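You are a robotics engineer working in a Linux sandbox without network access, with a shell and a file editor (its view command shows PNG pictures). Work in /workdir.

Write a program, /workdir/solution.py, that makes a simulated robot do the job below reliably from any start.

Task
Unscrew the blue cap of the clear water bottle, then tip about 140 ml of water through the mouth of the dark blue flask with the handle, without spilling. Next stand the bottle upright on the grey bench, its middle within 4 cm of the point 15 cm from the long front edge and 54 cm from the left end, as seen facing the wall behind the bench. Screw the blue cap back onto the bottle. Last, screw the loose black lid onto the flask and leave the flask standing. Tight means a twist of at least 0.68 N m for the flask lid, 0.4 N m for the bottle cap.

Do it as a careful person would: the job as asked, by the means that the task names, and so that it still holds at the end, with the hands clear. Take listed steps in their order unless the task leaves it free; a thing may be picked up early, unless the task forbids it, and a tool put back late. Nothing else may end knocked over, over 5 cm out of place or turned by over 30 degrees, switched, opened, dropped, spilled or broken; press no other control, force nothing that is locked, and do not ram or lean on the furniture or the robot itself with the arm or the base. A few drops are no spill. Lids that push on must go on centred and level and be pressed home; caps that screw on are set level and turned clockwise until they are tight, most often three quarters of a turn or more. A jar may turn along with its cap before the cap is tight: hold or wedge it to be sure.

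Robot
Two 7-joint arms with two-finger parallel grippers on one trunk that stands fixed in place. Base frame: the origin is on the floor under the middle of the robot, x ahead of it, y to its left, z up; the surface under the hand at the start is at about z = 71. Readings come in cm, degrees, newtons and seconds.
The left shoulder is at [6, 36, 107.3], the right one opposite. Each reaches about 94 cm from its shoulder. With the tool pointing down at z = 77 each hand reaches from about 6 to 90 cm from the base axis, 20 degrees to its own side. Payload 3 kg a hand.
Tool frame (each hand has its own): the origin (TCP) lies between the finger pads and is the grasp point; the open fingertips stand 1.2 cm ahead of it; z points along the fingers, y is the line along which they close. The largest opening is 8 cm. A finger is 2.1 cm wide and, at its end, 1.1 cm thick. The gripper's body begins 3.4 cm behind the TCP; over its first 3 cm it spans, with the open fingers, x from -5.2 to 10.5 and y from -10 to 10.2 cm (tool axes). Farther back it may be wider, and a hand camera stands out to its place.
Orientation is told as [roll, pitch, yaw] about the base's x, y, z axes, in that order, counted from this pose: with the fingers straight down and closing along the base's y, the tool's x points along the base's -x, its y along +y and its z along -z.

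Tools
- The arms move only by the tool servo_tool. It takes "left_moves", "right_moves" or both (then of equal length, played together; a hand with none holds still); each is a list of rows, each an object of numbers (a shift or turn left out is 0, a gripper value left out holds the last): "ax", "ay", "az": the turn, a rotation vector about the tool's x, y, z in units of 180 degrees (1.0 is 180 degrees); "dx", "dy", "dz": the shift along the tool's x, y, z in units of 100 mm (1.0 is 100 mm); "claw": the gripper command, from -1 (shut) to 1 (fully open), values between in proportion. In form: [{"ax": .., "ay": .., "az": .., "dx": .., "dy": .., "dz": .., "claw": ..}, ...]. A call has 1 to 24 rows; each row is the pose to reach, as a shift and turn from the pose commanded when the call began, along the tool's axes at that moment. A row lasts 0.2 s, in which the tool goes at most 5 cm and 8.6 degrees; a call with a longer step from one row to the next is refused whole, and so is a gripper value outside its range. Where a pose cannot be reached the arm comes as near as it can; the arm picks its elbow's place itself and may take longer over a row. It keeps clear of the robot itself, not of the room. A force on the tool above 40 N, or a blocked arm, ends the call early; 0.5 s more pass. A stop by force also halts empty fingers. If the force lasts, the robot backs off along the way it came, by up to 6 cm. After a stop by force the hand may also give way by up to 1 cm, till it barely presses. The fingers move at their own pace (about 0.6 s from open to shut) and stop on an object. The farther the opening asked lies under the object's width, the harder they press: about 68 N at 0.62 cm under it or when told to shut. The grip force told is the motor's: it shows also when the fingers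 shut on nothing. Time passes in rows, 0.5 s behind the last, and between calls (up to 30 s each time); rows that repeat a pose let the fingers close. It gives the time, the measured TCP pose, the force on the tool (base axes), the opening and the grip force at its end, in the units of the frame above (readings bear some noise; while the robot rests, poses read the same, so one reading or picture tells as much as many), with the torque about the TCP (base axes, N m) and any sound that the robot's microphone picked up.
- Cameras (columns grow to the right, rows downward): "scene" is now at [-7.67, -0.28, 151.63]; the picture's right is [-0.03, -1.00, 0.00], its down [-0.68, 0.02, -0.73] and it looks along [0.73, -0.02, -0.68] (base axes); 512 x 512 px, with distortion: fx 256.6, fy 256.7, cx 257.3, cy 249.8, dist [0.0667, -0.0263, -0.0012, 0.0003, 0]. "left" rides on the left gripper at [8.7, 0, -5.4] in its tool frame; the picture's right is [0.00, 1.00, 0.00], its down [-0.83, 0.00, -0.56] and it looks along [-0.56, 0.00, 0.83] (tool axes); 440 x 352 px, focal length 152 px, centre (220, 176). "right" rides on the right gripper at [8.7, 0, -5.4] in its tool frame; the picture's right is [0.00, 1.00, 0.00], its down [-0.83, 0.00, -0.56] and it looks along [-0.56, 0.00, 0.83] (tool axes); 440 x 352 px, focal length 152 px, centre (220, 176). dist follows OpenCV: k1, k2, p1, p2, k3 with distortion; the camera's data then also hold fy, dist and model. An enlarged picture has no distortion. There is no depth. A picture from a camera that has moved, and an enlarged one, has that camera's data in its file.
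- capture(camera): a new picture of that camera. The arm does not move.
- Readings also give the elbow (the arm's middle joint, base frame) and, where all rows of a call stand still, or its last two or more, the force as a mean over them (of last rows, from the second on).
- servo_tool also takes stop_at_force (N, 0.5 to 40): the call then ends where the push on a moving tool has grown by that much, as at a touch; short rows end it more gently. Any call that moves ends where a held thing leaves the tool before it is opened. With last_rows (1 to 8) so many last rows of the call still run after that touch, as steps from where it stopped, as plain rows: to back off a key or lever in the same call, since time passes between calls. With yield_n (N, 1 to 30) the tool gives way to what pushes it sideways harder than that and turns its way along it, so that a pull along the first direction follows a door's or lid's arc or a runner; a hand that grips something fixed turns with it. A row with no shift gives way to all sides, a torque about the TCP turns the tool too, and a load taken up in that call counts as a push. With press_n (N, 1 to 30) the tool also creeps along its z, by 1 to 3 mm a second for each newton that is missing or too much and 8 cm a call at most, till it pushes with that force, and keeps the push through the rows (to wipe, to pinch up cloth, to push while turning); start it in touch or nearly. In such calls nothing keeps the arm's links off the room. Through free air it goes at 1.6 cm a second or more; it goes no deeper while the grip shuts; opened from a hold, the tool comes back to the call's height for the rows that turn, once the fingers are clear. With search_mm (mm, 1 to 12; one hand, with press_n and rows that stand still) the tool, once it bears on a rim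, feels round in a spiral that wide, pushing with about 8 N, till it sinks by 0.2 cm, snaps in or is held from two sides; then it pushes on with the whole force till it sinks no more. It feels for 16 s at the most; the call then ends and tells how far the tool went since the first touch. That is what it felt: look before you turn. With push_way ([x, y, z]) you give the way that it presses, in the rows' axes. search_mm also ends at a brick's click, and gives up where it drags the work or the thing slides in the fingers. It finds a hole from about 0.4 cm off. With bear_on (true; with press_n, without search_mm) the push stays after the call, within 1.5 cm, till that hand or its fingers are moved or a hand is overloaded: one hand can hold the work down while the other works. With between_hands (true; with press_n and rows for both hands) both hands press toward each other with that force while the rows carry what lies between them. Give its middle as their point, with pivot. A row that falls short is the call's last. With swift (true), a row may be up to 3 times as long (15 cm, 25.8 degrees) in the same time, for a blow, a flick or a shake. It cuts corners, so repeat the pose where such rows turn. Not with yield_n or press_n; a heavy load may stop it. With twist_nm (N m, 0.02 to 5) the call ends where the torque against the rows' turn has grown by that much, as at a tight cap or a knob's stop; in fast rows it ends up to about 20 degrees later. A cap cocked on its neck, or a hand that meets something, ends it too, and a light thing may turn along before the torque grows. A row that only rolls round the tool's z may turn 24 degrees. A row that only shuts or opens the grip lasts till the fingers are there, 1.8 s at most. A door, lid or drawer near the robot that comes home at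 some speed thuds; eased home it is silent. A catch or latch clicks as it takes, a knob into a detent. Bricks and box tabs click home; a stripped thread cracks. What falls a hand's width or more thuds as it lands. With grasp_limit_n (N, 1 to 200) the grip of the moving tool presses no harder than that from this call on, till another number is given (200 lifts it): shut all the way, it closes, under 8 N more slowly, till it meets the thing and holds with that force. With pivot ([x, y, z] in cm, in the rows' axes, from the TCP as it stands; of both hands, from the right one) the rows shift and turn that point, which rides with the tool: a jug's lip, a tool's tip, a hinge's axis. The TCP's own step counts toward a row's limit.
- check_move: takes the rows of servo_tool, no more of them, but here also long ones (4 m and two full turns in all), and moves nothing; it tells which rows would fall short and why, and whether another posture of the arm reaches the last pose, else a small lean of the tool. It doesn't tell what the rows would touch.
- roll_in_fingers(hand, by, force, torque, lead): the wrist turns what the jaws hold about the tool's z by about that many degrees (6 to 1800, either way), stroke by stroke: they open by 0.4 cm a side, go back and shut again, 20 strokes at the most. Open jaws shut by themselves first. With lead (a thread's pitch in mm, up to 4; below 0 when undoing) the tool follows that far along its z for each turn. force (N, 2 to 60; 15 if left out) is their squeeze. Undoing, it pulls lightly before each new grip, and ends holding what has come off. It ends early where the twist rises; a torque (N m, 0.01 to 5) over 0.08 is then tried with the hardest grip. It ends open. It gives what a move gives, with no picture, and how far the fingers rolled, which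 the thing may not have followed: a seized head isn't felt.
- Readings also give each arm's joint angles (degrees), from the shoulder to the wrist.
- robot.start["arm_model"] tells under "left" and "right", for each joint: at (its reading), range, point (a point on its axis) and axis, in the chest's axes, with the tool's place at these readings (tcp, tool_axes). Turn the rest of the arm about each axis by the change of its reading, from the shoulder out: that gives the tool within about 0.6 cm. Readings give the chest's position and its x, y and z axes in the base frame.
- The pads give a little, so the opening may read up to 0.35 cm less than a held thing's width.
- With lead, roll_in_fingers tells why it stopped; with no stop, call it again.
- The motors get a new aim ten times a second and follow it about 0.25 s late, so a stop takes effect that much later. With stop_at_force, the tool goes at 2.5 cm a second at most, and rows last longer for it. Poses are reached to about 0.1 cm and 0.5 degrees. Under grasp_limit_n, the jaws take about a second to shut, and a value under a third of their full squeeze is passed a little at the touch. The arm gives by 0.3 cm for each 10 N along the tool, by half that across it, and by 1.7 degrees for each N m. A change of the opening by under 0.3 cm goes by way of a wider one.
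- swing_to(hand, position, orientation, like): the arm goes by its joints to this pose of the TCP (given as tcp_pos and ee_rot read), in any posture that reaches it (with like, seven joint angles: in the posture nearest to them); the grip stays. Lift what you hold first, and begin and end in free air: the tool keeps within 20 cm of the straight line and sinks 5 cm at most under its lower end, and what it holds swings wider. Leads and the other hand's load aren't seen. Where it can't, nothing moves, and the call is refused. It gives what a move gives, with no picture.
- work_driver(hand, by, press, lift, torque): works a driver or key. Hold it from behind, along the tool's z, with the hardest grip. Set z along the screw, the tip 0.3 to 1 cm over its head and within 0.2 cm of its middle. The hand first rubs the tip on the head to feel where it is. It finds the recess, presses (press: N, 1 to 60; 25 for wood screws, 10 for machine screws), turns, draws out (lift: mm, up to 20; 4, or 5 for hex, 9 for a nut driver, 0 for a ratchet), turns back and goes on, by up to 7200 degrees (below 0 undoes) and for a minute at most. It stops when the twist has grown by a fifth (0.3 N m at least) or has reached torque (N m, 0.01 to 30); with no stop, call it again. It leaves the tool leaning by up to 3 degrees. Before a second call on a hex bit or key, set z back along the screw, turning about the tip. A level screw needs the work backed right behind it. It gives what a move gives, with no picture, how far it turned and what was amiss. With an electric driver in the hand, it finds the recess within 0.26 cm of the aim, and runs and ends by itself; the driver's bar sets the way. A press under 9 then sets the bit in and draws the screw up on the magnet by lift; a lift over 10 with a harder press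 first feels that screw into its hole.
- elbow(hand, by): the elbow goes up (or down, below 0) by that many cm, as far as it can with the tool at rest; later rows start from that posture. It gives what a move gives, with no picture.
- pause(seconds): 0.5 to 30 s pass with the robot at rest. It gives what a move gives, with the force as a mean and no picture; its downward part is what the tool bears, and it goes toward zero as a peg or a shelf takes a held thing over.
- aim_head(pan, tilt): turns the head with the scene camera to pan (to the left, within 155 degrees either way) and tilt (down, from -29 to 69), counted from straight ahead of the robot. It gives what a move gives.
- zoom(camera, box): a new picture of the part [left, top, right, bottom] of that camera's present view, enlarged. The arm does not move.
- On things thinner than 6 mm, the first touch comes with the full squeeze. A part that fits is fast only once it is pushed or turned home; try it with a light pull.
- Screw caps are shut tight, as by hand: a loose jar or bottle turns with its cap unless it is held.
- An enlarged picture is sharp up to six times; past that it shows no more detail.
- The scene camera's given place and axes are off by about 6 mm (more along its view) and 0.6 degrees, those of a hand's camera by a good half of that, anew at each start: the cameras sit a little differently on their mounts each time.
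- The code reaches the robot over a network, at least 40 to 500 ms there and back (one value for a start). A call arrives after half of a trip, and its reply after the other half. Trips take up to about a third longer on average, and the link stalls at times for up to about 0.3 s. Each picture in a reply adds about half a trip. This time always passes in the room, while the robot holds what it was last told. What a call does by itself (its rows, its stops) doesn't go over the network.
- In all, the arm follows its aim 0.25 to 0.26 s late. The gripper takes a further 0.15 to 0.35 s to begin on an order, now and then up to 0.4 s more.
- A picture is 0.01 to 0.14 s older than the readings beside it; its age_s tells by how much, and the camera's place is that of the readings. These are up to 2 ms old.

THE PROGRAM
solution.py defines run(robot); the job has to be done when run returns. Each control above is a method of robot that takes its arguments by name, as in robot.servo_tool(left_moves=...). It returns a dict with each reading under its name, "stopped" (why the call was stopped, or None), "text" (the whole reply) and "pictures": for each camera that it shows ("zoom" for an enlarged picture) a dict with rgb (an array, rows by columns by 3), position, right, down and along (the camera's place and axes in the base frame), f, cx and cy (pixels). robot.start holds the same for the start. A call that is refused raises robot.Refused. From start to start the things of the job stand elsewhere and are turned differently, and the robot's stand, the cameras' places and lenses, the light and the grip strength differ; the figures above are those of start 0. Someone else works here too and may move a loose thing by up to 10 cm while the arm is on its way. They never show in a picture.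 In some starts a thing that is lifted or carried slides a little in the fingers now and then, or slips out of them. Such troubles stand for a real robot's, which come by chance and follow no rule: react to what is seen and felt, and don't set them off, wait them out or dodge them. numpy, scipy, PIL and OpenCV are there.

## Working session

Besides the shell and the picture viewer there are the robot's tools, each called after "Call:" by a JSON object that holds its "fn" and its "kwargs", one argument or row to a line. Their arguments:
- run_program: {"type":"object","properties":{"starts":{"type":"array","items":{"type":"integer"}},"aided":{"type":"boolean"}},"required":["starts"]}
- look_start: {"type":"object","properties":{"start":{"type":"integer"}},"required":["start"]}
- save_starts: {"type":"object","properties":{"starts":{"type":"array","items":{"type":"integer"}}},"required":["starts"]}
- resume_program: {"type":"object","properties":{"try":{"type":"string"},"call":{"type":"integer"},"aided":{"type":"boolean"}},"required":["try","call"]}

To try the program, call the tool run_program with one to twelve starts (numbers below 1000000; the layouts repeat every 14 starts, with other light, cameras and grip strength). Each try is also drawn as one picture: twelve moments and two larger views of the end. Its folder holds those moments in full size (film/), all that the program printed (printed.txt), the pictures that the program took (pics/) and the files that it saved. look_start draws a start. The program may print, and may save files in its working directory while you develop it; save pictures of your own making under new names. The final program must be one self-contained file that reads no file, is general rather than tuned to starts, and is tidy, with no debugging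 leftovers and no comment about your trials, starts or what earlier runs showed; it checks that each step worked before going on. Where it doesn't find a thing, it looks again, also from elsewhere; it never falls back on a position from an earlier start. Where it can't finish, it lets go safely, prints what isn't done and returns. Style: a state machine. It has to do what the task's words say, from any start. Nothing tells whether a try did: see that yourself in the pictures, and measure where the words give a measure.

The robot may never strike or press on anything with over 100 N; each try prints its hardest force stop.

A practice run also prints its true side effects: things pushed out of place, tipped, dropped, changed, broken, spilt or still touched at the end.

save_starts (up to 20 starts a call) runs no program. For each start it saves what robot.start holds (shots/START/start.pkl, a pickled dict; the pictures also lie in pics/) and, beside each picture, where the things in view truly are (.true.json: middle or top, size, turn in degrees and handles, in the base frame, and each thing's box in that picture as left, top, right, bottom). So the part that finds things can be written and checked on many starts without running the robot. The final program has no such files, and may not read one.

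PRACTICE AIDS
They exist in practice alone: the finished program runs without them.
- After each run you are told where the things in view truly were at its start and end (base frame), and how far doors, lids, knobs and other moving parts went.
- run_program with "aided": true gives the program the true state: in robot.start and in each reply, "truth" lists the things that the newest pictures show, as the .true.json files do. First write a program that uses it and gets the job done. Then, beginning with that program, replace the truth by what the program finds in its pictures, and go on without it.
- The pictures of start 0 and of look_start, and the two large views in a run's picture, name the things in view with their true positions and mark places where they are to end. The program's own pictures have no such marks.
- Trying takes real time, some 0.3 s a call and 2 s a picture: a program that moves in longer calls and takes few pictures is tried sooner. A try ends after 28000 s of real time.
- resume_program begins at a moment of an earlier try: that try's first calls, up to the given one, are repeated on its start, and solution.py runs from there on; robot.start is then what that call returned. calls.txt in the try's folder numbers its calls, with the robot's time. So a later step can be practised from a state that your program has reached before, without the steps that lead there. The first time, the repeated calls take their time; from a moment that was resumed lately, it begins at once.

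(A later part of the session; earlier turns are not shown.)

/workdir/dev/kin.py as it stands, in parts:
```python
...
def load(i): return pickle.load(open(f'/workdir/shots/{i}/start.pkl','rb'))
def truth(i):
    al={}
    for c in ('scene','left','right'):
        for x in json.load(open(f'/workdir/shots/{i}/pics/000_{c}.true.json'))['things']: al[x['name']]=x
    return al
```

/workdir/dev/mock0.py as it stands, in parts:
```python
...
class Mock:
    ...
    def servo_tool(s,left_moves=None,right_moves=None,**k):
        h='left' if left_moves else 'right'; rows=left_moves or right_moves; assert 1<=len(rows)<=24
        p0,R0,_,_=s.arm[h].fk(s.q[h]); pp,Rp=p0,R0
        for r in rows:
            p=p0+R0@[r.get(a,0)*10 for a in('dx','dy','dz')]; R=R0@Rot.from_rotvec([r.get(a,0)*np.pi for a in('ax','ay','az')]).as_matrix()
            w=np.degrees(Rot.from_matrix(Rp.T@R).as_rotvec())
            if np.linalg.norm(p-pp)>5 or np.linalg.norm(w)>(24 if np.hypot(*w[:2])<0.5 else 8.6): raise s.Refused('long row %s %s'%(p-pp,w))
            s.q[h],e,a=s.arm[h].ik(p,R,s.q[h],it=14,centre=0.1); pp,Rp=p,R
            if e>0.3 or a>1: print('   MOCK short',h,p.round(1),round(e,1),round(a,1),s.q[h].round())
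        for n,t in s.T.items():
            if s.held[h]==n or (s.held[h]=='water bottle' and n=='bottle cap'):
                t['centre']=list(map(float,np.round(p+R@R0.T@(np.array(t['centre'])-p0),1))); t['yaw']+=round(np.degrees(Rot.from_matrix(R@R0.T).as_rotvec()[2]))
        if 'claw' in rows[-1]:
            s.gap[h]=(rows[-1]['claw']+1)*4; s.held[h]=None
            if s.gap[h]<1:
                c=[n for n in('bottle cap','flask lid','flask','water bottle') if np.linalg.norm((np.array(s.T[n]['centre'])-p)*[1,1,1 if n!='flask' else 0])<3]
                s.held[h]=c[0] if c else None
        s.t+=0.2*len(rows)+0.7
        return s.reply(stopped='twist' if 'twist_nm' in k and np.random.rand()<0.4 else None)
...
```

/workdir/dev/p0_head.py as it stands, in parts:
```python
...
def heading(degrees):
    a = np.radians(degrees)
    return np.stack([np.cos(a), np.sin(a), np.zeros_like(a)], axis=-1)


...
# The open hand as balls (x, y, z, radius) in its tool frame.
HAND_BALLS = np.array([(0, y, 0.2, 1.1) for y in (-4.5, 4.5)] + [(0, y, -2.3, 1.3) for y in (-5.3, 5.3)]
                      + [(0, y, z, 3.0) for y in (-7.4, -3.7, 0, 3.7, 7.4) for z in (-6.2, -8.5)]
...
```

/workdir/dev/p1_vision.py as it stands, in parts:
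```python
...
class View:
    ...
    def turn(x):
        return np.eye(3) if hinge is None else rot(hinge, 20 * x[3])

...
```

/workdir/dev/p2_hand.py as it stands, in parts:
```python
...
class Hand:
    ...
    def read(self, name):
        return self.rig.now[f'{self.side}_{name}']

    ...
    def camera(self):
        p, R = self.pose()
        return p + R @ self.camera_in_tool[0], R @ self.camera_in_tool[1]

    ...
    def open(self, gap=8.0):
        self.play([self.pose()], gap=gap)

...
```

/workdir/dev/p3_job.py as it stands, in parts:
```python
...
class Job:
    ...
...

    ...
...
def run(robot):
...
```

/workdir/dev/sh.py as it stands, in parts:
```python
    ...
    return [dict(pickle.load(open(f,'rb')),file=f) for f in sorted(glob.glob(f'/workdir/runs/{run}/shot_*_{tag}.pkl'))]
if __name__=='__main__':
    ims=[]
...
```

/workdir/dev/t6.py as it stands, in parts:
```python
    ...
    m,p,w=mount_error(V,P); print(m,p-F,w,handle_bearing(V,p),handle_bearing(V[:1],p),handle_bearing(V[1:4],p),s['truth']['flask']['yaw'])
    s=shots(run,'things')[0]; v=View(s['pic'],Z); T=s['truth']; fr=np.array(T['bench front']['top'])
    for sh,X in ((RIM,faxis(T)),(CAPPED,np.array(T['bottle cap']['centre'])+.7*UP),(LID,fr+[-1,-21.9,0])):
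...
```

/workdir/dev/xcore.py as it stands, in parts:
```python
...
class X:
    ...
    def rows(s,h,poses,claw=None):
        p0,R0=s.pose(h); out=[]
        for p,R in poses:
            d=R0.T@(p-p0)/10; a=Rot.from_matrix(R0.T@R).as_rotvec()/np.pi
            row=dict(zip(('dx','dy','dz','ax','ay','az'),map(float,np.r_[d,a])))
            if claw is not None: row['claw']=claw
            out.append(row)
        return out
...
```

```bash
# seat when set on and when tight; the TCP's height over it; the fingers' gaps; the twist to be reached.
Closure = namedtuple('Closure', 'alone placed seat set_on tight grip width opening twist')
BOTTLE_CAP = Closure(CAP, CAPPED, RING, 2.15, 1.85, -0.15, (2.7, 3.6), 4.6, 0.6)
FLASK_LID = Closure(LID, LID, RIM, 0.4, 0.05, 2.0, (6.4, 7.4), 8.0, 0.97)
CAP_PITCH = 0.3

STEPS = ('unscrew the cap', 'pour the water', 'stand the bottle at its place', 'screw the cap back on',
         'screw the lid onto the flask')


class Job:
    """The state machine: each state is a method that returns the next state, or None at the end."""

    def __init__(self, robot):
        self.rig = Rig(robot)
        self.left, self.right = self.rig.hands['left'], self.rig.hands['right']
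        self.places = {}            # where each shape was last seen
        self.handle = None          # the bearing of the flask's handle
        self.goal = None            # where the bottle is to stand
        self.work_spot = None       # where both hands can work on the flask
        self.lean = 0               # of the right hand against what it holds
        self.in_right = None        # the held cap or lid in the right tool frame: (place, axis)
        self.ring_in_left = None    # the ring of the held bottle in the left tool frame
        self.squeeze = 30.0         # on the soft bottle
        self.full_weight = None
        self.last_tilt = None
        self.done = set()

    # ------------------------------------------------------------ finding things

    def see(self, shape, reach, camera='right', near=None, **options):
        """Looks for a shape near where it was, and notes its place. Returns the view, or None."""
        near = self.places[shape] if near is None else near
        view = self.rig.look(camera, near, shape.circles[0][0] + reach)
        found = best_fit(view, shape, search(view, shape, near, reach), **options)
        rough = camera != 'right' or reach > 5
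        if found is None or abs(found.place[2] - near[2]) > (3.0 if rough else 1.5):
            return None
        ray = found.place - view.position
        self.places[shape] = view.position + ray * (near[2] - view.position[2]) / ray[2] if rough else found.place
        return view

    def measure(self, shape, **options):
        """A close look with the right camera, and a wider one if the thing isn't there: its place."""
        if not (self.see(shape, 2.5, **options) or (self.see(shape, 13, **options) and self.see(shape, 2.5, **options))):
            self.locate(shape)
            raise Setback(f'the {NAMES[shape]} was not where it had been')
        return self.places[shape]

    def locate(self, shape):
        """Searches the bench for a standing shape, with each camera and from several places."""
        middle = np.array([62.0, 2.0, STANDING[shape]])
        if self.see(shape, 40, 'scene', middle):
            return
        for lookout in LOOKOUTS:
            self.go_to_lookout(lookout)
            if any(self.see(shape, 40, camera, middle) for camera in ('scene', 'right', 'left')):
                return
        raise Stuck(f'the {NAMES[shape]} is nowhere to be seen')

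    def go_to_lookout(self, lookout):
        """Takes the hands that are free up and aside."""
        if self.right.read('grip_force') < 5 or self.in_right:
            self.right.travel(np.array(lookout['right'], float), from_above(0), RIGHT_OVERHEAD)
        if self.left.pose()[1][2, 2] < -0.9:
            self.left.travel(np.array(lookout['left'], float), DOWN, LEFT_OVERHEAD)

    def watch(self, shape, yaw, height, short=2.0, **options):
        """Takes the right hand to where its camera, looking toward yaw, sees the shape from above."""
        R = from_above(yaw)
        self.right.travel(drawn_in(self.places[shape] + height * UP - short * heading(yaw), R), R, RIGHT_OVERHEAD)
        return self.measure(shape, **options)

    def find_handle(self, yaw):
        views = []
        for turn in (0, -70, 60):
            mouth = self.watch(RIM, yaw + turn, 16)
            views.append(self.rig.look('right', mouth - 3 * UP, 10))
            self.handle = handle_bearing(views, mouth)
            if self.handle is not None:
                return
        raise Setback("the flask's handle was not seen")

    def bottle(self):
        return self.places[CAPPED]

    def posts(self, *shapes):
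        """The things that are in a hand's way."""
        posts = [(at_height(self.bottle(), STANDING[CAPPED]), 3.3)] if CAPPED in shapes else []
        if RIM in shapes:
            posts += [(self.places[RIM], 3.3), (self.places[RIM] + 5.6 * heading(self.handle) - 1.3 * UP, 1.8)]
        return posts

    # ------------------------------------------------------------ taking things

    def reach_down(self, shape, R, grip, heights, force):
        """Takes a standing thing from above, with a look from each height on the way down."""
        place = self.places[shape]
        self.right.travel(drawn_in(place + (grip + heights[0]) * UP, R), R, RIGHT_OVERHEAD)
        for height in heights[1:] + (0.0,):
            if apart(self.measure(shape), place) > 2.5:
                raise Setback(f'the {NAMES[shape]} has been moved')
            place = self.places[shape]
            if self.right.move(drawn_in(place + (grip + height) * UP, R), R, step=2.0, stop_at_force=8):
                raise Setback(f'the fingers met something beside the {NAMES[shape]}')
        if self.right.move(place + grip * UP, R, stop_at_force=8):
            raise Setback(f'the fingers met something beside the {NAMES[shape]}')
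        self.right.shut(force)

    def reach_in(self, shape, R, height, force):
        """Takes a standing thing from the side with the left hand, while the right camera watches."""
        place, way = self.places[shape], R[:, 2]
        self.left.travel(at_height(place - 11 * way, LEFT_OVERHEAD), R, LEFT_OVERHEAD)
        for back in (11.0, 5.5, 0.3):
            if apart(self.measure(shape), place) > (2.0 if back > 10 else 1.0):
                raise Setback(f'the {NAMES[shape]} has been moved')
            place = self.places[shape]
            aim = at_height(place - back * way, BENCH + height)
            if back > 10:
                self.left.move(aim, R)
            elif self.left.move(aim, R, step=2.0, stop_at_force=8):
                raise Setback(f'the fingers met something beside the {NAMES[shape]}')
        if apart(self.measure(shape), place) > 0.6:
            raise Setback(f'the {NAMES[shape]} has been moved')
        self.left.shut(force)
        if not self.left.holds(5.3, 7.0):
            raise Setback(f'the left hand missed the {NAMES[shape]}')

    def free_right(self):
        """Opens the right hand and lifts it clear."""
        self.in_right = None
        if self.right.read('finger_gap') < 7.7:
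            self.right.open()
        self.right.rise(RIGHT_OVERHEAD)

    def free_left(self):
        """Opens the left hand, draws it back and lifts it clear."""
        self.ring_in_left = None
        if self.left.read('finger_gap') < 7.7:
            self.left.open()
        p, R = self.left.pose()
        if p[2] < BENCH + 20:
            near = [q for shape, q in self.places.items() if shape in (RIM, CAPPED) and apart(q, p) < 9]
            if near:
                self.left.shift(-(10.5 - min(apart(q, p) for q in near)) * R[:, 2], step=2.5)
        self.left.rise(LEFT_OVERHEAD)

    def note_held(self, place, axis=UP):
        p, R = self.right.pose()
        self.in_right = R.T @ (place - p), R.T @ axis

    def held(self):
        """The place and the axis of the cap or lid in the right hand."""
        p, R = self.right.pose()
        return p + R @ self.in_right[0], R @ self.in_right[1]

    def check_held(self, closure):
        """Looks whether the cap or lid has slid in the fingers; tells whether it was seen."""
        (place, axis), R = self.held(), self.right.pose()[1]
        view = self.rig.look('right', place, closure.alone.circles[0][0] + 1.8)
        guesses = [place + R @ slide for slide in ([0, 0, 0], [0, 0, 0.6], [0.6, 0, 0], [-0.6, 0, 0])]
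        found = best_fit(view, closure.alone, guesses, share=0.5, axis=axis, hinge=R[:, 1])
        if found:
            self.note_held(found.place, found.axis if found.axis @ axis < np.cos(np.radians(1.5)) else axis)
        return found is not None

    def note_ring(self, ring):
        p, R = self.left.pose()
        self.ring_in_left = R.T @ (ring - p)

    def ring(self):
        p, R = self.left.pose()
        return p + R @ self.ring_in_left

    def check_ring(self):
        """Looks whether the open bottle has slid in the fingers; tells whether its ring was seen."""
        ring, R = self.ring(), self.left.pose()[1]
        slides = [[0, 0, 0]] + [[x, 0, z] for x in (0, -1, -2, 1) for z in (0, -1, 1, -2, 2) if x or z]
        found = best_fit(self.rig.look('right', ring, 4.5), RING, [ring + R @ s for s in slides], axis=R[:, 0])
        if found:
            self.note_ring(found.place)
        return found is not None

    # ------------------------------------------------------------ states: getting ready

    def survey(self):
        """Finds the things, and from the bench's corner the bottle's place."""
        self.go_to_lookout(LOOKOUTS[0])
        self.rig.aim_head(2, 45)
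        for shape in (CAPPED, RIM, LID):
            self.locate(shape)
        inside = at_height(self.bottle(), BENCH)
        for lookout in LOOKOUTS:
            self.go_to_lookout(lookout)
            found = bench_corner(self.rig.look('left', inside + [0, 36, 0], 30), inside)
            if found:
                corner, yaw = found
                self.goal = corner + GOAL_FROM_FRONT * heading(yaw) - GOAL_FROM_LEFT * heading(yaw + 90)
                self.work_spot = self.goal - 8.5 * heading(yaw) - 21.0 * heading(yaw + 90)
                return self.calibrate
        raise Stuck("the bench's corner is not to be seen")

    def calibrate(self):
        """Learns how the right camera sits on its mount, from four views of the flask's rim."""
        self.rig.mounts['right'] = np.zeros(6)
        away, views, places = bearing(self.places[RIM] - SHOULDER), [], []
        for turn, lean, height, short in ((0, 0, 22, 8), (0, 20, 12, 6), (90, 0, 12, 3), (180, 0, 12, 3)):
            R, mouth = from_above(away + turn, lean), at_height(self.places[RIM], STANDING[RIM])
            self.right.travel(drawn_in(mouth + height * UP - short * heading(away), R), R, RIGHT_OVERHEAD)
            if not views:
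                self.measure(RIM)
            views.append(self.see(RIM, 2.5, share=0.9))
            places.append(self.places[RIM])
            if views[-1] is None:
                raise Setback("the flask's rim was not seen well")
        mount, mouth, misfit = mount_error(views, places)
        if misfit > 4:
            raise Setback('the views of the flask disagree')
        self.rig.mounts['right'], self.places[RIM] = mount, mouth
        return self.move_flask

    def flask_plan(self):
        """How to bring the flask to a free spot with its handle away from the left hand, or None."""
        mouth, plans = self.places[RIM], []
        shares = np.linspace(0, 1, 7)
        for shift in sorted(([x, y, 0] for x in (0, 3, 6, 9) for y in (0, 3, -3, -6, -9)), key=np.linalg.norm):
            spot = at_height(self.work_spot + shift, mouth[2])
            path = [mouth + (spot - mouth) * s for s in shares]
            if (apart(spot, self.places[LID]) < 14 or apart(spot, self.goal) < 19
                    or min(apart(p, self.places[LID]) for p in path[1:]) < 7.5
                    or min(apart(p, self.bottle()) for p in path[1:]) < 11.5):
                continue
            for lean, turn, handle in np.array(np.meshgrid((0, 15, 25, 35), range(-90, 181, 10), range(-30, 31, 10))).reshape(3, -1).T:
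                R, by = from_above(bearing(mouth - SHOULDER) + turn, lean), wrap(FLASK_YAW + handle - self.handle)
                off_handle = abs(wrap(2 * (yaw_of(R) + 90 - self.handle))) / 2
                end = turn + by + wrap(bearing(mouth - SHOULDER) - bearing(spot - SHOULDER))
                low, high = (-80, 80) if lean else (-90, 180)
                if off_handle < 35 or not (low <= turn <= high and low <= end <= high):
                    continue
                poses = [(p - 0.9 * UP, rot(UP, by * s) @ R) for p, s in zip(path, shares)]
                if all(in_reach(p, Q) for p, Q in poses):
                    gap = min(clearance(p, Q, self.posts(CAPPED)) for p, Q in poses)
                    if gap > 1:
                        merit = 10 * min(gap, 3) + 0.1 * min(off_handle, 60) - 0.5 * lean - 0.05 * abs(by) - 0.01 * abs(turn)
                        plans.append((merit, R, spot, by))
            if plans:
                return max(plans, key=lambda plan: plan[0])[1:]
        return None

    def move_flask(self):
        """Brings the flask, just clear of the bench, to where both hands can work on it."""
        self.free_right()
        self.find_handle(bearing(self.places[RIM] - SHOULDER) + 90)
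        self.see(CAPPED, 13, 'scene')
        self.see(LID, 13, 'scene')
        then = self.hold_flask if STEPS[3] in self.done else self.take_bottle
        plan = self.flask_plan()
        if plan is None or (apart(plan[1], self.places[RIM]) < 2 and abs(wrap(self.handle - FLASK_YAW)) < 40):
            return then
        R, spot, by = plan
        self.reach_down(RIM, R, -0.9, (10.0, 3.5), 40.0)
        if not self.right.holds(6.0, 7.0):
            raise Setback('the right hand missed the flask')
        self.note_held(self.places[RIM])
        self.right.shift(0.8 * UP, step=1.0)
        R = rot(UP, by) @ R
        try:
            self.right.move(spot - R @ self.in_right[0] + 0.8 * UP, R, step=2.0)
            self.right.shift(-1.5 * UP, step=0.3, stop_at_force=4)
        finally:
            self.places[RIM] = at_height(self.held()[0], STANDING[RIM])
        self.handle = wrap(self.handle + by)
        self.free_right()
        if apart(self.measure(RIM), spot) > 2:
            raise Setback('the flask did not get to its spot')
        return then

    # ------------------------------------------------------------ states: the bottle

    def bottle_spot(self):
        """The goal, a little nearer to the right arm where that is stretched there."""
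        nearer = np.clip(apart(self.goal, SHOULDER) - 77.0, 0.0, 1.5)
        return self.goal - nearer * heading(bearing(self.goal - SHOULDER))

    def take_bottle(self):
        self.free_left()
        self.watch(CAPPED, BOTTLE_YAW + 180, 10, 4)
        self.reach_in(CAPPED, from_side(BOTTLE_YAW), BOTTLE_GRIP_HEIGHT, self.squeeze)
        self.note_ring(self.measure(CAPPED) - BOTTLE_CAP.tight * UP)
        return self.stand_bottle if STEPS[0] in self.done else self.unscrew_cap

    def unscrew_cap(self):
        self.free_right()
        top = self.bottle()
        self.lean = least_lean([top, at_height(self.bottle_spot(), top[2])])
        if self.lean is None:
            return self.stand_bottle
        low, high = stroke(top, self.lean)
        self.right.open(5.5)
        self.reach_down(CAPPED, from_above(low, self.lean), BOTTLE_CAP.grip, (7.0, 2.7), 200.0)
        top, turned = self.bottle(), 0.0
        for needed in (330.0, 480.0, 720.0):
            while turned < needed:
                if not self.right.holds(*BOTTLE_CAP.width):
                    raise Setback('the right hand missed the cap')
                by = min(high - wrap(yaw_of(self.right.pose()[1]), (low + high) / 2), needed - turned)
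                self.right.turn(top, by, rise=CAP_PITCH * by / 360, pace=12)
                turned += by
                if turned < needed:
                    self.grip_anew(BOTTLE_CAP, top + CAP_PITCH * min(turned, 330) / 360 * UP, low)
            self.note_held(top + 0.3 * UP)
            if not self.right.shift(2.2 * UP, step=0.4, stop_at_force=6):
                break
            self.right.move(top + (BOTTLE_CAP.grip + 0.3) * UP)
            self.squeeze += 8
            self.left.shut(self.squeeze)
        else:
            raise Setback('the cap did not come off')
        p, R = self.right.pose()
        self.right.move(drawn_in(p + 5 * UP, R))
        if not self.check_ring():
            raise Setback('the neck of the bottle does not show open')
        self.done.add(STEPS[0])
        return self.pour

    def grip_anew(self, closure, place, yaw):
        """Lets go of the cap or lid, turns the hand to yaw and grips again."""
        self.right.open(closure.opening)
        now = wrap(yaw_of(self.right.pose()[1]), bearing(place - SHOULDER) + 45)
        self.right.turn(place, yaw - now, pace=20)
        self.right.move(place + closure.grip * UP, from_above(yaw, self.lean))
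        self.right.shut()

    def pour_pose(self, tilt):
        """The left hand's pose that tilts the bottle so, with its lip on the way to the flask's mouth."""
        R = from_side(POUR_YAW, tilt)
        lip = (self.places[RIM] - np.interp(tilt, LIP_TILT, LIP_BACK) * heading(POUR_YAW - 90)
               + np.interp(tilt, LIP_TILT, LIP_HEIGHT) * UP)
        return lip - R @ (self.ring_in_left + [RING_TO_MOUTH, NECK_RADIUS, 0.0]), R

    def tilt_now(self):
        axis = self.left.pose()[1][:, 0]
        return float(np.degrees(np.arccos(np.clip(axis[2], -1, 1))))

    def tilt_to(self, tilt, pace=5.0, hold=0):
        """Tilts the bottle by pace degrees a row, and stands still for hold rows."""
        start = self.tilt_now()
        p0, shares = self.left.pose()[0], eased(abs(tilt - start) / pace)
        off_path = p0 - self.pour_pose(start)[0]
        poses = [self.pour_pose(start + (tilt - start) * s) for s in shares]
        poses = [(p + (1 - s) * off_path, R) for (p, R), s in zip(poses, shares)]
        self.left.play(poses + poses[-1:] * hold)

    def weigh(self, seconds):
        self.rig.call('pause', seconds=seconds)
        return self.left.weight()

    def pour(self):
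        """Tips the bottle over the flask, a little at a time, till it has lost the weight asked for."""
        if self.tilt_now() > 10:
            self.tilt_to(0.0)
        if not self.left.holds(5.3, 7.0):
            raise Stuck('the open bottle has left the hand')
        self.left.rise(BENCH + BOTTLE_GRIP_HEIGHT + 3)
        R = from_above(POUR_YAW + 90)
        self.right.travel(drawn_in(self.places[RIM] + 16 * UP + 4 * heading(POUR_YAW + 90), R), R, RIGHT_OVERHEAD + 3)
        if self.full_weight is None:
            self.full_weight = self.weigh(16)
        self.measure(RIM)
        self.left.move(*self.pour_pose(0.0), step=2.0)
        for tilt in (55.0, 70.0):
            mouth = self.places[RIM]
            self.tilt_to(tilt)
            if not (self.see(RIM, 2.5, share=0.55) and apart(self.places[RIM], mouth) < 1 and self.check_ring()):
                raise Setback('the bottle and the flask were not seen in line')
            self.places[RIM] = mouth if apart(self.places[RIM], mouth) < 0.3 else self.places[RIM]
        poured = 0.0 if self.last_tilt is None else (self.full_weight - self.weigh(6)) / NEWTONS_PER_ML
        for _ in range(3):
            if poured > POUR_ML - 9:
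                break
            self.let_run(poured)
            poured = (self.full_weight - self.weigh(8)) / NEWTONS_PER_ML
        self.tilt_to(0.0)
        if abs(poured - POUR_ML) < 25:
            self.done.add(STEPS[1])
        print(f'Poured about {poured:.0f} ml.')
        return self.stand_bottle

    def let_run(self, poured):
        """Tilts on while the water runs, and back when nearly enough has gone."""
        onset = 87.0 - (self.full_weight - 2.6) / NEWTONS_PER_ML / ML_PER_DEGREE
        tilt = float(np.clip(onset, 72.0, 88.0)) if self.last_tilt is None else self.last_tilt
        self.tilt_to(tilt - 4, pace=3.0)
        while tilt < LIP_TILT[-1]:
            self.check_ring()
            tilt += float(np.clip(0.6 * (POUR_ML - poured) / ML_PER_DEGREE, 0.3, 2.0))
            self.last_tilt = tilt
            self.tilt_to(tilt, pace=1.5, hold=14)
            poured = (self.full_weight - self.left.weight()) / NEWTONS_PER_ML
            if poured > POUR_ML - 14:
                break
        self.tilt_to(min(onset, tilt) - 9, pace=3.0)

    def stand_bottle(self):
        """Sets the bottle down at its place, lets it settle and takes hold of it again."""
        shape = RING if STEPS[0] in self.done and STEPS[3] not in self.done else CAPPED
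        R, spot = from_side(BOTTLE_YAW), at_height(self.bottle_spot(), STANDING[RING])
        self.left.rise(BENCH + BOTTLE_GRIP_HEIGHT + 3)
        self.left.move(spot + 3 * UP - R @ self.ring_in_left, R, step=2.0)
        self.left.shift(-1.5 * UP, step=1.0, stop_at_force=5)
        if not self.left.shift(-4.5 * UP, step=0.3, stop_at_force=4):
            raise Setback('the bottle did not meet the bench')
        self.left.open()
        self.places[RING], self.places[CAPPED] = spot, at_height(spot, STANDING[CAPPED])
        place = self.watch(shape, bearing(spot - SHOULDER), 10)
        self.left.move(at_height(place - 0.3 * R[:, 2], BENCH + BOTTLE_GRIP_HEIGHT), R, stop_at_force=8)
        self.left.shut(self.squeeze)
        self.places[CAPPED] = at_height(self.measure(shape), STANDING[CAPPED])
        self.note_ring(at_height(self.bottle(), STANDING[RING]))
        if apart(self.bottle(), self.goal) > 3:
            raise Setback('the bottle stands beside its place')
        if STEPS[0] not in self.done:
            return self.unscrew_cap
        self.done.add(STEPS[2])
        return self.inspect if STEPS[3] in self.done else self.set_cap

    # ------------------------------------------------------------ states: the cap and the lid

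    def set_on(self, closure, look_from):
        """Sets the held cap or lid level on its seat, with the wrist wound up for turning."""
        seat = self.places[closure.seat]
        R = from_above(stroke(seat + 2 * UP, self.lean)[1], self.lean)
        self.right.travel(drawn_in(seat + look_from * UP, R), R, RIGHT_OVERHEAD)
        seat = self.measure(closure.seat)
        for gap in (1.6, 1.1):
            if not self.right.holds(*closure.width):
                raise Setback(f'the {NAMES[closure.alone]} has left the hand')
            self.check_held(closure)
            axis = R @ self.in_right[1]
            R = Rotation.from_rotvec(np.cross(axis, UP)).as_matrix() @ R
            self.right.move(seat + (closure.set_on + gap) * UP - R @ self.in_right[0], R, step=2.0)
        self.right.move(seat + (closure.set_on - 0.6) * UP - R @ self.in_right[0], R, step=0.25, stop_at_force=4)
        if self.held()[0][2] > seat[2] + closure.set_on + 0.35:
            self.right.play([self.right.pose()] * 3, press_n=6, search_mm=4, push_way=self.downward())
        if abs(self.held()[0][2] - seat[2] - closure.set_on) > 0.45:
            raise Setback(f'the {NAMES[closure.alone]} does not sit on its thread')

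    def downward(self):
        return [float(v) for v in -self.right.pose()[1][2]]

    def screw_down(self, closure):
        """Turns the cap or lid clockwise till it is tight; tells whether it then sits as it should."""
        seat = self.places[closure.seat]
        place = at_height(self.held()[0], seat[2] + closure.tight + 0.1)
        low, high = stroke(seat + 2 * UP, self.lean)
        back = min(low + 180, high)

        def yaw():
            return wrap(yaw_of(self.right.pose()[1]), (low + high) / 2)

        self.right.shut()
        turned, snug = 0.0, False
        while not snug and turned < 800:
            start = yaw()
            snug = self.right.turn(place, low - start, pace=10, press_n=6, push_way=self.downward(), twist_nm=0.2)
            turned += start - yaw()
            if not snug:
                self.grip_anew(closure, place, back)
        if not snug or turned < 150:
            return False
        twist = 0.3
        for _ in range(25):
            if yaw() < low + 2:
                self.grip_anew(closure, place, back)
            self.right.turn(place, -float(np.clip(9 * (closure.twist - twist), 1.5, 4.0)))
            twist = self.right.read('ft_torque')[2]
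            if twist > closure.twist:
                break
        self.right.open(closure.opening)
        p, R = self.right.pose()
        self.right.move(drawn_in(p + 7 * UP, R))
        self.places[closure.placed] = place
        seen = self.see(closure.placed, 2.5)
        return bool(twist > 0.85 * closure.twist and seen
                    and np.linalg.norm(self.places[closure.placed] - seat - closure.tight * UP) < 0.6)

    def set_cap(self):
        self.set_on(BOTTLE_CAP, 9.0)
        return self.screw_cap

    def screw_cap(self):
        if not self.screw_down(BOTTLE_CAP):
            raise Stuck('the cap does not get tight')
        self.done.add(STEPS[3])
        self.free_right()
        return self.hold_flask

    def hold_flask(self):
        """Takes the flask with the camera below, which leaves the room above it to the right hand."""
        self.free_left()
        self.find_handle(FLASK_YAW + 180)
        mouth = self.places[RIM]

        def room(yaw):
            R = from_side(yaw, 180)
            path = [at_height(mouth - back * R[:, 2], BENCH + FLASK_GRIP_HEIGHT) for back in (0, 4, 8, 11)]
            return min(clearance(p, R, self.posts(CAPPED)) for p in path)

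        yaws = [y for y in np.arange(-85.0, -54.0, 5.0) if abs(wrap(y - self.handle)) < 55 and room(y) > 1]
        if not yaws or least_lean([mouth + 2 * UP]) is None:
            return self.move_flask
        yaw = max(yaws, key=lambda y: min(room(y), 2.5) - 0.02 * abs(y - FLASK_YAW))
        self.watch(RIM, yaw + 180, 12, 4)
        if self.left.pose()[1][2, 0] > 0.5:
            self.left.move(R=from_side(yaw, 90))
        self.reach_in(RIM, from_side(yaw, 180), FLASK_GRIP_HEIGHT, 200.0)
        self.measure(RIM)
        return self.take_lid

    def take_lid(self):
        self.free_right()
        foot = self.watch(LID, bearing(self.places[LID] - SHOULDER), 28)
        grips = []
        for lean in (0, 15):
            low, high = stroke(foot + FLASK_LID.grip * UP, lean)
            for yaw in np.arange(low, high, 10.0):
                gap = clearance(foot + FLASK_LID.grip * UP, from_above(yaw, lean), self.posts(RIM, CAPPED))
                if gap > 0.8:
                    grips.append((min(gap, 6) - 0.3 * lean, yaw, lean))
        if not grips:
            self.free_left()
            return self.move_flask
        _, yaw, self.lean = max(grips)
        self.reach_down(LID, from_above(yaw, self.lean), FLASK_LID.grip, (12.0, 4.5), 60.0)
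        if not self.right.holds(*FLASK_LID.width):
            raise Setback('the right hand missed the lid')
        self.note_held(self.places[LID])
        self.check_held(FLASK_LID)
        return self.set_lid

    def set_lid(self):
        self.set_on(FLASK_LID, 16.0)
        return self.screw_lid

    def screw_lid(self):
        if not self.screw_down(FLASK_LID):
            raise Stuck('the lid does not get tight')
        self.done.add(STEPS[4])
        return self.inspect

    def inspect(self):
        """Takes the hands clear, and looks whether the bottle still stands at its place."""
        self.free_right()
        self.free_left()
        if apart(self.watch(CAPPED, bearing(self.bottle() - SHOULDER), 12, 6), self.goal) > 3:
            self.done.discard(STEPS[2])
            return self.take_bottle
        return None

    # ------------------------------------------------------------ running

    def let_go(self):
        """Sets down what the hands hold and takes them clear."""
        self.free_right()
        self.free_left()

    def run(self):
        state, visits = self.survey, Counter()
        try:
            while state:
                visits[state] += 1
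                if visits[state] > 6:
                    raise Stuck(f'the step "{state.__name__}" keeps failing')
                try:
                    state = state()
                except (Setback, self.rig.robot.Refused) as setback:
                    print(f'Trying "{state.__name__}" anew: {setback}.')
        except Stuck as reason:
            print(f'Giving up: {reason}.')
            self.let_go()
        left = [step for step in STEPS if step not in self.done]
        print('Not done: ' + '; '.join(left) + '.' if left else 'All steps are done.')


def run(robot):
    Job(robot).run()
E
cat > dbg.py <<'E'


# ======== development only
import time as _time, traceback as _tb, sys as _sys, pickle as _pk
np.set_printoptions(precision=2, suppress=True, linewidth=200, legacy='1.25')
_S = dict(n=0, T={}, t0=_time.time())
_call = Rig.call
def _who():
    return '>'.join([f.name for f in _tb.extract_stack()[:-2] if f.name in Job.__dict__ and f.name != 'run'][-3:])
def _dbg_call(self, control, **a):
    try:
        r = _call(self, control, **a)
    except Exception as e:
        print('REFUSED', control, str(e)[:300]); raise
    _S['n'] += 1
    _S['T'].update({t['name']: t for t in r.get('truth', [])})
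    if control in ('servo_tool', 'pause'):
        s = 'right' if 'right_moves' in a else 'left'; h = self.hands[s]; R = h.pose()[1]
        o = ' '.join('%s=%s' % (k[:5], v) for k, v in a.items() if not k.endswith('moves') and k != 'push_way')
        ang = 'yaw %.0f lean %.1f' % (wrap(yaw_of(R), 90), np.degrees(np.arccos(min(-R[2, 2], 1)))) if s == 'right' else 'az %.0f tilt %.1f' % (bearing(R[:, 2]), np.degrees(np.arccos(np.clip(R[2, 0], -1, 1))))
        known = ('time_s', 'left_', 'right_', 'chest', 'head pan', 'left joints allow', 'right joints allow', 'stops so far')
        ex = [l[:150] for l in r['text'].split('\n') if not l.startswith(known) and not l.startswith('stopped in')]
        print('%d t%.0f %s %s n%d %s' % (_S['n'], r['time_s'], _who(), s[0].upper(), len(a.get(s + '_moves', [])), o), r[s + '_tcp_pos'], ang, 'F', r.get(s + '_mean force', r[s + '_ft_force']), 'Tz', r[s + '_ft_torque'][2], 'gap', r[s + '_finger_gap'], r[s + '_grip_force'], ('STOP ' + r['stopped'][11:90]) if r['stopped'] else '', *ex)
    return r
Rig.call = _dbg_call
_bf = best_fit
def best_fit(view, shape, guesses, **o):
    f = _bf(view, shape, guesses, **o)
    name, dz = {RIM: ('flask', 8.5), LID: ('flask lid', -1.8), CAP: ('bottle cap', .7), CAPPED: ('bottle cap', .7), RING: ('water bottle', 10)}[shape]
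    t = _S['T'].get(name); e = ''
    if t:
        X = np.array(t['centre']) + dz * UP - (2.1 * heading(t['yaw']) if shape is RIM else 0)
        e = 'true %s yaw %s tilt %s' % (X, t['yaw'], t['tilt']) + (' ERR %s' % (f.place - X) if f else '')
    print('   %d see %s' % (_S['n'], NAMES[shape]), (f.place, round(f.share, 2), 'tilt %.1f' % np.degrees(np.arccos(min(f.axis[2], 1)))) if f else 'NONE', e)
    return f
def _loud(name):
    f = globals()[name]
    def g(*a, **k):
        r = f(*a, **k); print('  ', name, r); return r
    globals()[name] = g
for _n in ('mount_error', 'handle_bearing', 'bench_corner', 'least_lean'): _loud(_n)
def run(robot):
    try:
        Job(robot).run()
    except Exception:
        _tb.print_exc(file=_sys.stdout)
    print('real', int(_time.time() - _S['t0']))
    print('\n'.join(['.'] * 60))
E
cat > build.sh <<'E'
#!/bin/bash
cd /workdir/dev; cat p0_head.py p1_vision.py p2_hand.py p3_job.py "$@" > ../solution.py; python3 -m py_compile ../solution.py; rm -rf ../__pycache__
E
chmod +x build.sh; ./build.sh dbg.py; python3 - <<'E'
exec(open('/workdir/dev/p0_head.py').read())
for s in (0,0.5,1,1.9,2,2.9,3,5.9,10.9): e=eased(s); print(s,len(e),np.diff(np.r_[0,e]).max()*s)
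R=from_side(-55,90); print(R.round(2), heading(-145).round(2))
for g in [(62,15),(57,20),(52,25),(77,20),(62,25),(57,25),(62,20)]:
    g=np.array([*g,94.35]); g=g-np.clip(apart(g,SHOULDER)-77,0,1.5)*heading(bearing(g-SHOULDER)); l=least_lean([g]); print(g.round(1),l,np.ptp(stroke(g,l)))
E
python3 -c "
import pickle;s=pickle.load(open('/workdir/shots/0/start.pkl','rb'));print(s.keys());print(s['pictures'].keys(),s['pictures']['left'].keys())"
```

```text
0 3 0.0
0.5 3 0.25
1 4 0.33333333333333337
1.9 4 0.6333333333333334
2 5 0.6666666666666666
2.9 5 0.9666666666666666
3 6 0.75
5.9 8 0.9833333333333338
10.9 13 0.9909090909090913
[[-0.82 -0.    0.57]
 [-0.57  0.   -0.82]
 [ 0.   -1.   -0.  ]] [-0.82 -0.57  0.  ]
[62.  15.  94.4] 0 270.0
[57.  20.  94.4] 0 270.0
[52.  25.  94.4] 0 270.0
[75.8 19.1 94.4] 48 80.0
[61.  23.9 94.4] 20 130.0
[56.  23.8 94.4] 0 270.0
[60.9 18.9 94.4] 0 270.0
dict_keys(['stopped', 'text', 'time_s', 'left_tcp_pos', 'left_ee_rot', 'left_ft_force', 'left_ft_torque', 'left_finger_gap', 'left_grip_force', 'left_joint angles', 'left_elbow', 'right_tcp_pos', 'right_ee_rot', 'right_ft_force', 'right_ft_torque', 'right_finger_gap', 'right_grip_force', 'right_joint angles', 'right_elbow', 'chest position', 'chest axes', 'head pan, tilt', 'pictures', 'arm_model'])
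dict_keys(['scene', 'right', 'left']) dict_keys(['position', 'right', 'down', 'along', 'f', 'cx', 'cy', 'age_s', 'rgb'])
```

```bash
cd /workdir/dev; cat > mock1.py <<'E'
import sys,os,numpy as np,kin,types
from scipy.spatial.transform import Rotation as Rot
G={}; exec(''.join(open(f).read() for f in ('p0_head.py','p1_vision.py','p2_hand.py','p3_job.py')),G)
UP=G['UP']; heading=G['heading']; np.set_printoptions(precision=1,suppress=True,legacy='1.25')
class Mock:
    class Refused(Exception): pass
    def __init__(s,i,moves=()):
        s.start=kin.load(i); T=kin.truth(i); s.front=f=np.array(T['bench front']['top']); t=T['flask']
        b=np.array(T['water bottle']['centre']); F=np.array(t['centre'])-2.1*heading(t['yaw']); F[2]=88
        s.o=dict(bottle=[b+10*UP,np.eye(3)],cap=[b+11.85*UP,np.eye(3)],flask=[F,G['rot'](UP,t['yaw'])],lid=[f+[-1,-21.9,0],np.eye(3)])
        s.t=0; s.arm={h:kin.Arm(s.start,h) for h in('left','right')}; s.q={h:s.arm[h].at.copy() for h in s.arm}
        s.gap={h:8. for h in s.arm}; s.held={h:None for h in s.arm}; s.turn=dict(cap=270.,lid=-1.); s.ml=250; s.notes=set(); s.moves=list(moves); s.minm=99
    def note(s,k,*a):
        if k not in s.notes: s.notes.add(k); print('   MOCK',k,*a)
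    def reply(s,**k):
        r=dict(stopped=None,text='time_s',time_s=round(s.t,1),pictures={})
        for h in s.arm:
            p,R,_,_=s.arm[h].fk(s.q[h]); r[h+'_tcp_pos']=list(map(float,np.round(p,2))); r[h+'_ee_rot']=Rot.from_matrix(R@kin.DOWN).as_euler('xyz',degrees=True).round(1)
            w=0.15+s.ml*.00981 if s.held[h]=='bottle' else 0
            r[h+'_ft_force']=r[h+'_mean force']=[0,0,-w]; r[h+'_finger_gap']=s.gap[h]; r[h+'_grip_force']=30 if s.held[h] else 0; r[h+'_joint angles']=s.q[h]
            r[h+'_ft_torque']=[0,0,max(0,s.turn.get(s.held[h],0)-250)*0.03]
        r.update(k); return r
    def aim_head(s,**k): return s.reply()
    def pause(s,seconds): s.t+=seconds; return s.reply()
    def capture(s,camera): s.t+=.25; return s.reply(pictures={camera:s.start['pictures'][camera]})
    def servo_tool(s,left_moves=None,right_moves=None,**k):
        h='left' if left_moves else 'right'; rows=left_moves or right_moves; assert 1<=len(rows)<=24
        p0,R0,_,_=s.arm[h].fk(s.q[h]); pp,Rp=p0,R0; stop=None; n=s.held[h]
        for r in rows:
            p=p0+R0@[r.get(a,0)*10 for a in('dx','dy','dz')]; R=R0@Rot.from_rotvec([r.get(a,0)*np.pi for a in('ax','ay','az')]).as_matrix()
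            w=np.degrees(Rot.from_matrix(Rp.T@R).as_rotvec())
            if np.linalg.norm(p-pp)>5 or np.linalg.norm(w)>(24 if np.hypot(*w[:2])<0.5 else 8.6): raise s.Refused('long row %s %s'%(p-pp,w))
            s.q[h],e,a=s.arm[h].ik(p,R,s.q[h],it=14,centre=0.1); s.t+=.2
            if e>0.3 or a>1: s.note(('short',h,s.state),p,round(e,1),round(a,1),s.q[h].round())
            D=R@Rp.T
            for m in ([n] if n else [])+(['cap'] if n=='bottle' and s.turn['cap']>=0 else []):
                s.o[m]=[p+D@(s.o[m][0]-pp),D@s.o[m][1]]
            pp,Rp=p,R
            for m,rad,top in (('bottle',3.25,1.85),('flask',3.25,0)):
                if m not in s.held.values() or s.held[h]!=m:
                    B=G['HAND_BALLS']; G['HAND_BALLS']=B[2:]; c=G['clearance'](p,R,[(s.o[m][0]+top*UP,rad if h=='left' or m=='flask' else 1.7)]); G['HAND_BALLS']=B
                    if c<-0.2 and s.o[m][1][2,2]>.99: s.note(('hit',h,m,s.state),p,round(c,1))
            if n in s.turn:
                seat=s.o['bottle' if n=='cap' else 'flask'][0]; d=s.o[n][0]-seat
                if np.hypot(*d[:2])<.3 and d[2]<(2.25 if n=='cap' else .5) or s.turn[n]>=0:
                    s.turn[n]=max(s.turn[n],0)-np.degrees(Rot.from_matrix(D).as_rotvec()[2])-1e-3
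                    if 'stop_at_force' in k and (s.turn[n]>0 or d[2]<(2.15 if n=='cap' else .4)): stop='force'; break
                    if 'twist_nm' in k and s.turn[n]>255: stop='twist'; break
            if n in('bottle','flask') and 'stop_at_force' in k and s.o[n][0][2]<(92.5 if n=='bottle' else 88): stop='force'; break
            if n=='bottle' and s.turn['cap']<0:
                s.ml=min(s.ml,250-22*(np.degrees(np.arccos(min(1,s.o[n][1][2,2])))-87.5))
            for mv in list(s.moves):
                if mv[0]==s.state and np.linalg.norm(s.o[mv[1]][0]-p)<20:
                    s.moves.remove(mv)
                    for m in [mv[1]]+(['cap'] if mv[1]=='bottle' else []): s.o[m][0]=s.o[m][0]+[*mv[2],0]
        if 'claw' in rows[-1]:
            s.gap[h]=(rows[-1]['claw']+1)*4; s.held[h]=None; s.t+=.8
            if s.gap[h]<1:
                c=[m for m in(('cap','lid','flask') if h=='right' else ('bottle','flask')) if np.linalg.norm((s.o[m][0]-p)*[1,1,.3 if h=='right' else 0])<1]
                s.held[h]=c[0] if c else None; s.gap[h]=dict(cap=3.1,lid=6.8,flask=6.5,bottle=6.2).get(s.held[h],0)
        s.t+=0.8
        return s.reply(stopped=stop)
def go(i,moves=()):
    M=Mock(i,moves)
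    def look(rig,cam,point,radius):
        M.t+=.7; return types.SimpleNamespace(position=np.array([-8,0,151.]) if cam=='scene' else rig.hands[cam].camera()[0],point=point,radius=radius)
    def bf(view,shape,guesses,**o):
        n={G['RIM']:'flask',G['LID']:'lid',G['CAP']:'cap',G['CAPPED']:'cap',G['RING']:'bottle'}[shape]; p,R=M.o[n]
        return G['Fit'](p,R[:,2],1) if np.linalg.norm(p-view.point)<view.radius else None
    G['Rig'].look=look; G['search']=lambda *a:[]; G['best_fit']=bf; G['mount_error']=lambda v,p:(np.zeros(6),p[0],1)
    G['handle_bearing']=lambda v,m:G['bearing'](M.o['flask'][1][:,0]); G['bench_corner']=lambda v,p:(M.front+[-13,70,0],0.)
    job=G['Job'](M); seq=[]
    def named(f):
        def g(): M.state=f.__name__; seq.append('%s@%d'%(f.__name__,M.t)); return f()
        g.__name__=f.__name__; return g
    for n in 'survey calibrate move_flask take_bottle unscrew_cap pour stand_bottle fetch_cap set_cap screw_cap hold_flask take_lid set_lid screw_lid inspect'.split():
        if hasattr(job,n): setattr(job,n,named(getattr(job,n)))
    print('== start',i,moves); job.run(); print('  ',' '.join(seq),'end',int(M.t))
if __name__=='__main__':
    for a in sys.argv[1:]: go(int(a))
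E
export OMP_NUM_THREADS=1; time python3 mock1.py 0 5 2>&1 | cut -c1-260
```

```text
<string>:362: UserWarning: Gimbal lock detected. Setting third angle to zero since it is not possible to uniquely determine all angles.
== start 0 ()
Poured about 138 ml.
All steps are done.
   survey@0 calibrate@10 move_flask@25 take_bottle@55 unscrew_cap@76 pour@126 stand_bottle@213 set_cap@228 screw_cap@239 hold_flask@271 take_lid@305 set_lid@325 screw_lid@339 inspect@368 end 380
== start 5 ()
Poured about 138 ml.
All steps are done.
   survey@0 calibrate@10 move_flask@26 take_bottle@55 unscrew_cap@75 pour@126 stand_bottle@215 set_cap@230 screw_cap@241 hold_flask@287 take_lid@320 set_lid@340 screw_lid@353 inspect@383 end 394
real	0m16.601s
user	0m16.488s
sys	0m0.096s
```

```bash
cd /workdir/dev; export OMP_NUM_THREADS=1; (python3 -W ignore mock1.py 1 2 3 4 6 7 > /tmp/m1.txt 2>&1 &  python3 -W ignore mock1.py 8 9 10 11 12 13 > /tmp/m2.txt 2>&1; wait); cat /tmp/m1.txt /tmp/m2.txt | grep -v -e Poured -e "All steps" | cut -c1-220; ./build.sh dbg.py
```

```text
== start 1 ()
   survey@0 calibrate@10 move_flask@25 take_bottle@55 unscrew_cap@76 pour@112 stand_bottle@200 set_cap@215 screw_cap@229 hold_flask@257 take_lid@288 set_lid@308 screw_lid@322 inspect@351 end 363
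== start 2 ()
   survey@0 calibrate@10 move_flask@25 take_bottle@57 unscrew_cap@76 pour@111 stand_bottle@199 set_cap@214 screw_cap@228 hold_flask@256 take_lid@287 set_lid@307 screw_lid@320 inspect@350 end 361
== start 3 ()
   survey@0 calibrate@10 move_flask@26 take_bottle@54 unscrew_cap@73 pour@109 stand_bottle@196 set_cap@211 screw_cap@225 hold_flask@253 take_lid@284 set_lid@304 screw_lid@318 inspect@347 end 359
== start 4 ()
   MOCK ('short', 'left', 'hold_flask') [ 40.4  17.5 108. ] 1.2 1.4 [ -32.  -43.   39.  173.  124.   92. -117.]
Trying "hold_flask" anew: the left hand fell short of its aim.
   survey@0 calibrate@10 move_flask@26 take_bottle@59 unscrew_cap@78 pour@113 stand_bottle@201 set_cap@216 screw_cap@230 hold_flask@258 hold_flask@278 take_lid@295 set_lid@315 screw_lid@328 inspect@358 end 370
== start 6 ()
   survey@0 calibrate@10 move_flask@25 take_bottle@59 unscrew_cap@78 pour@113 stand_bottle@201 set_cap@216 screw_cap@230 hold_flask@258 take_lid@289 set_lid@309 screw_lid@323 inspect@352 end 364
== start 7 ()
   survey@0 calibrate@10 move_flask@26 take_bottle@56 unscrew_cap@77 pour@126 stand_bottle@216 set_cap@230 screw_cap@241 hold_flask@287 take_lid@320 set_lid@340 screw_lid@354 inspect@383 end 395
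== start 8 ()
   survey@0 calibrate@10 move_flask@26 take_bottle@57 unscrew_cap@77 pour@126 stand_bottle@214 set_cap@229 screw_cap@240 hold_flask@280 take_lid@311 set_lid@331 screw_lid@345 inspect@374 end 386
== start 9 ()
   survey@0 calibrate@10 move_flask@26 take_bottle@56 unscrew_cap@78 pour@113 stand_bottle@201 set_cap@216 screw_cap@230 hold_flask@258 take_lid@289 set_lid@308 screw_lid@322 inspect@352 end 363
== start 10 ()
   survey@0 calibrate@10 move_flask@25 take_bottle@56 unscrew_cap@75 pour@124 stand_bottle@212 set_cap@227 screw_cap@238 hold_flask@270 take_lid@304 set_lid@324 screw_lid@337 inspect@367 end 378
== start 11 ()
   survey@0 calibrate@10 move_flask@25 take_bottle@55 unscrew_cap@74 pour@109 stand_bottle@197 set_cap@212 screw_cap@226 hold_flask@254 take_lid@285 set_lid@305 screw_lid@319 inspect@348 end 360
== start 12 ()
   survey@0 calibrate@10 move_flask@25 take_bottle@55 unscrew_cap@77 pour@113 stand_bottle@201 set_cap@216 screw_cap@230 hold_flask@258 take_lid@289 set_lid@308 screw_lid@323 inspect@352 end 364
== start 13 ()
   survey@0 calibrate@10 move_flask@25 take_bottle@55 unscrew_cap@76 pour@112 stand_bottle@200 set_cap@215 screw_cap@229 hold_flask@257 take_lid@288 set_lid@308 screw_lid@322 inspect@351 end 363
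```

```bash
cd /workdir/dev; sed -i 's/self.left.travel(at_height(place - 11 \* way, LEFT_OVERHEAD), R, LEFT_OVERHEAD)/self.left.travel(at_height(place - 6 * way, LEFT_OVERHEAD), R, LEFT_OVERHEAD)/; s/self.watch(RIM, yaw + 180, 12, 4)/self.watch(RIM, yaw + 180, 13, 8)/; s/self.watch(CAPPED, BOTTLE_YAW + 180, 10, 4)/self.watch(CAPPED, BOTTLE_YAW + 180, 11, 8)/' p3_job.py; python3 -W ignore mock1.py 4 | cut -c1-200; ./build.sh dbg.py
```

```text
== start 4 ()
Poured about 138 ml.
   MOCK ('short', 'left', 'inspect') [ 39.1  13.5 103.9] 0.6 0.6 [   0.  -27.   15.  173.  127.   75. -150.]
All steps are done.
   survey@0 calibrate@10 move_flask@26 take_bottle@59 unscrew_cap@77 pour@113 stand_bottle@201 set_cap@215 screw_cap@229 hold_flask@257 take_lid@289 set_lid@308 screw_lid@322 inspect@351 end 363
```

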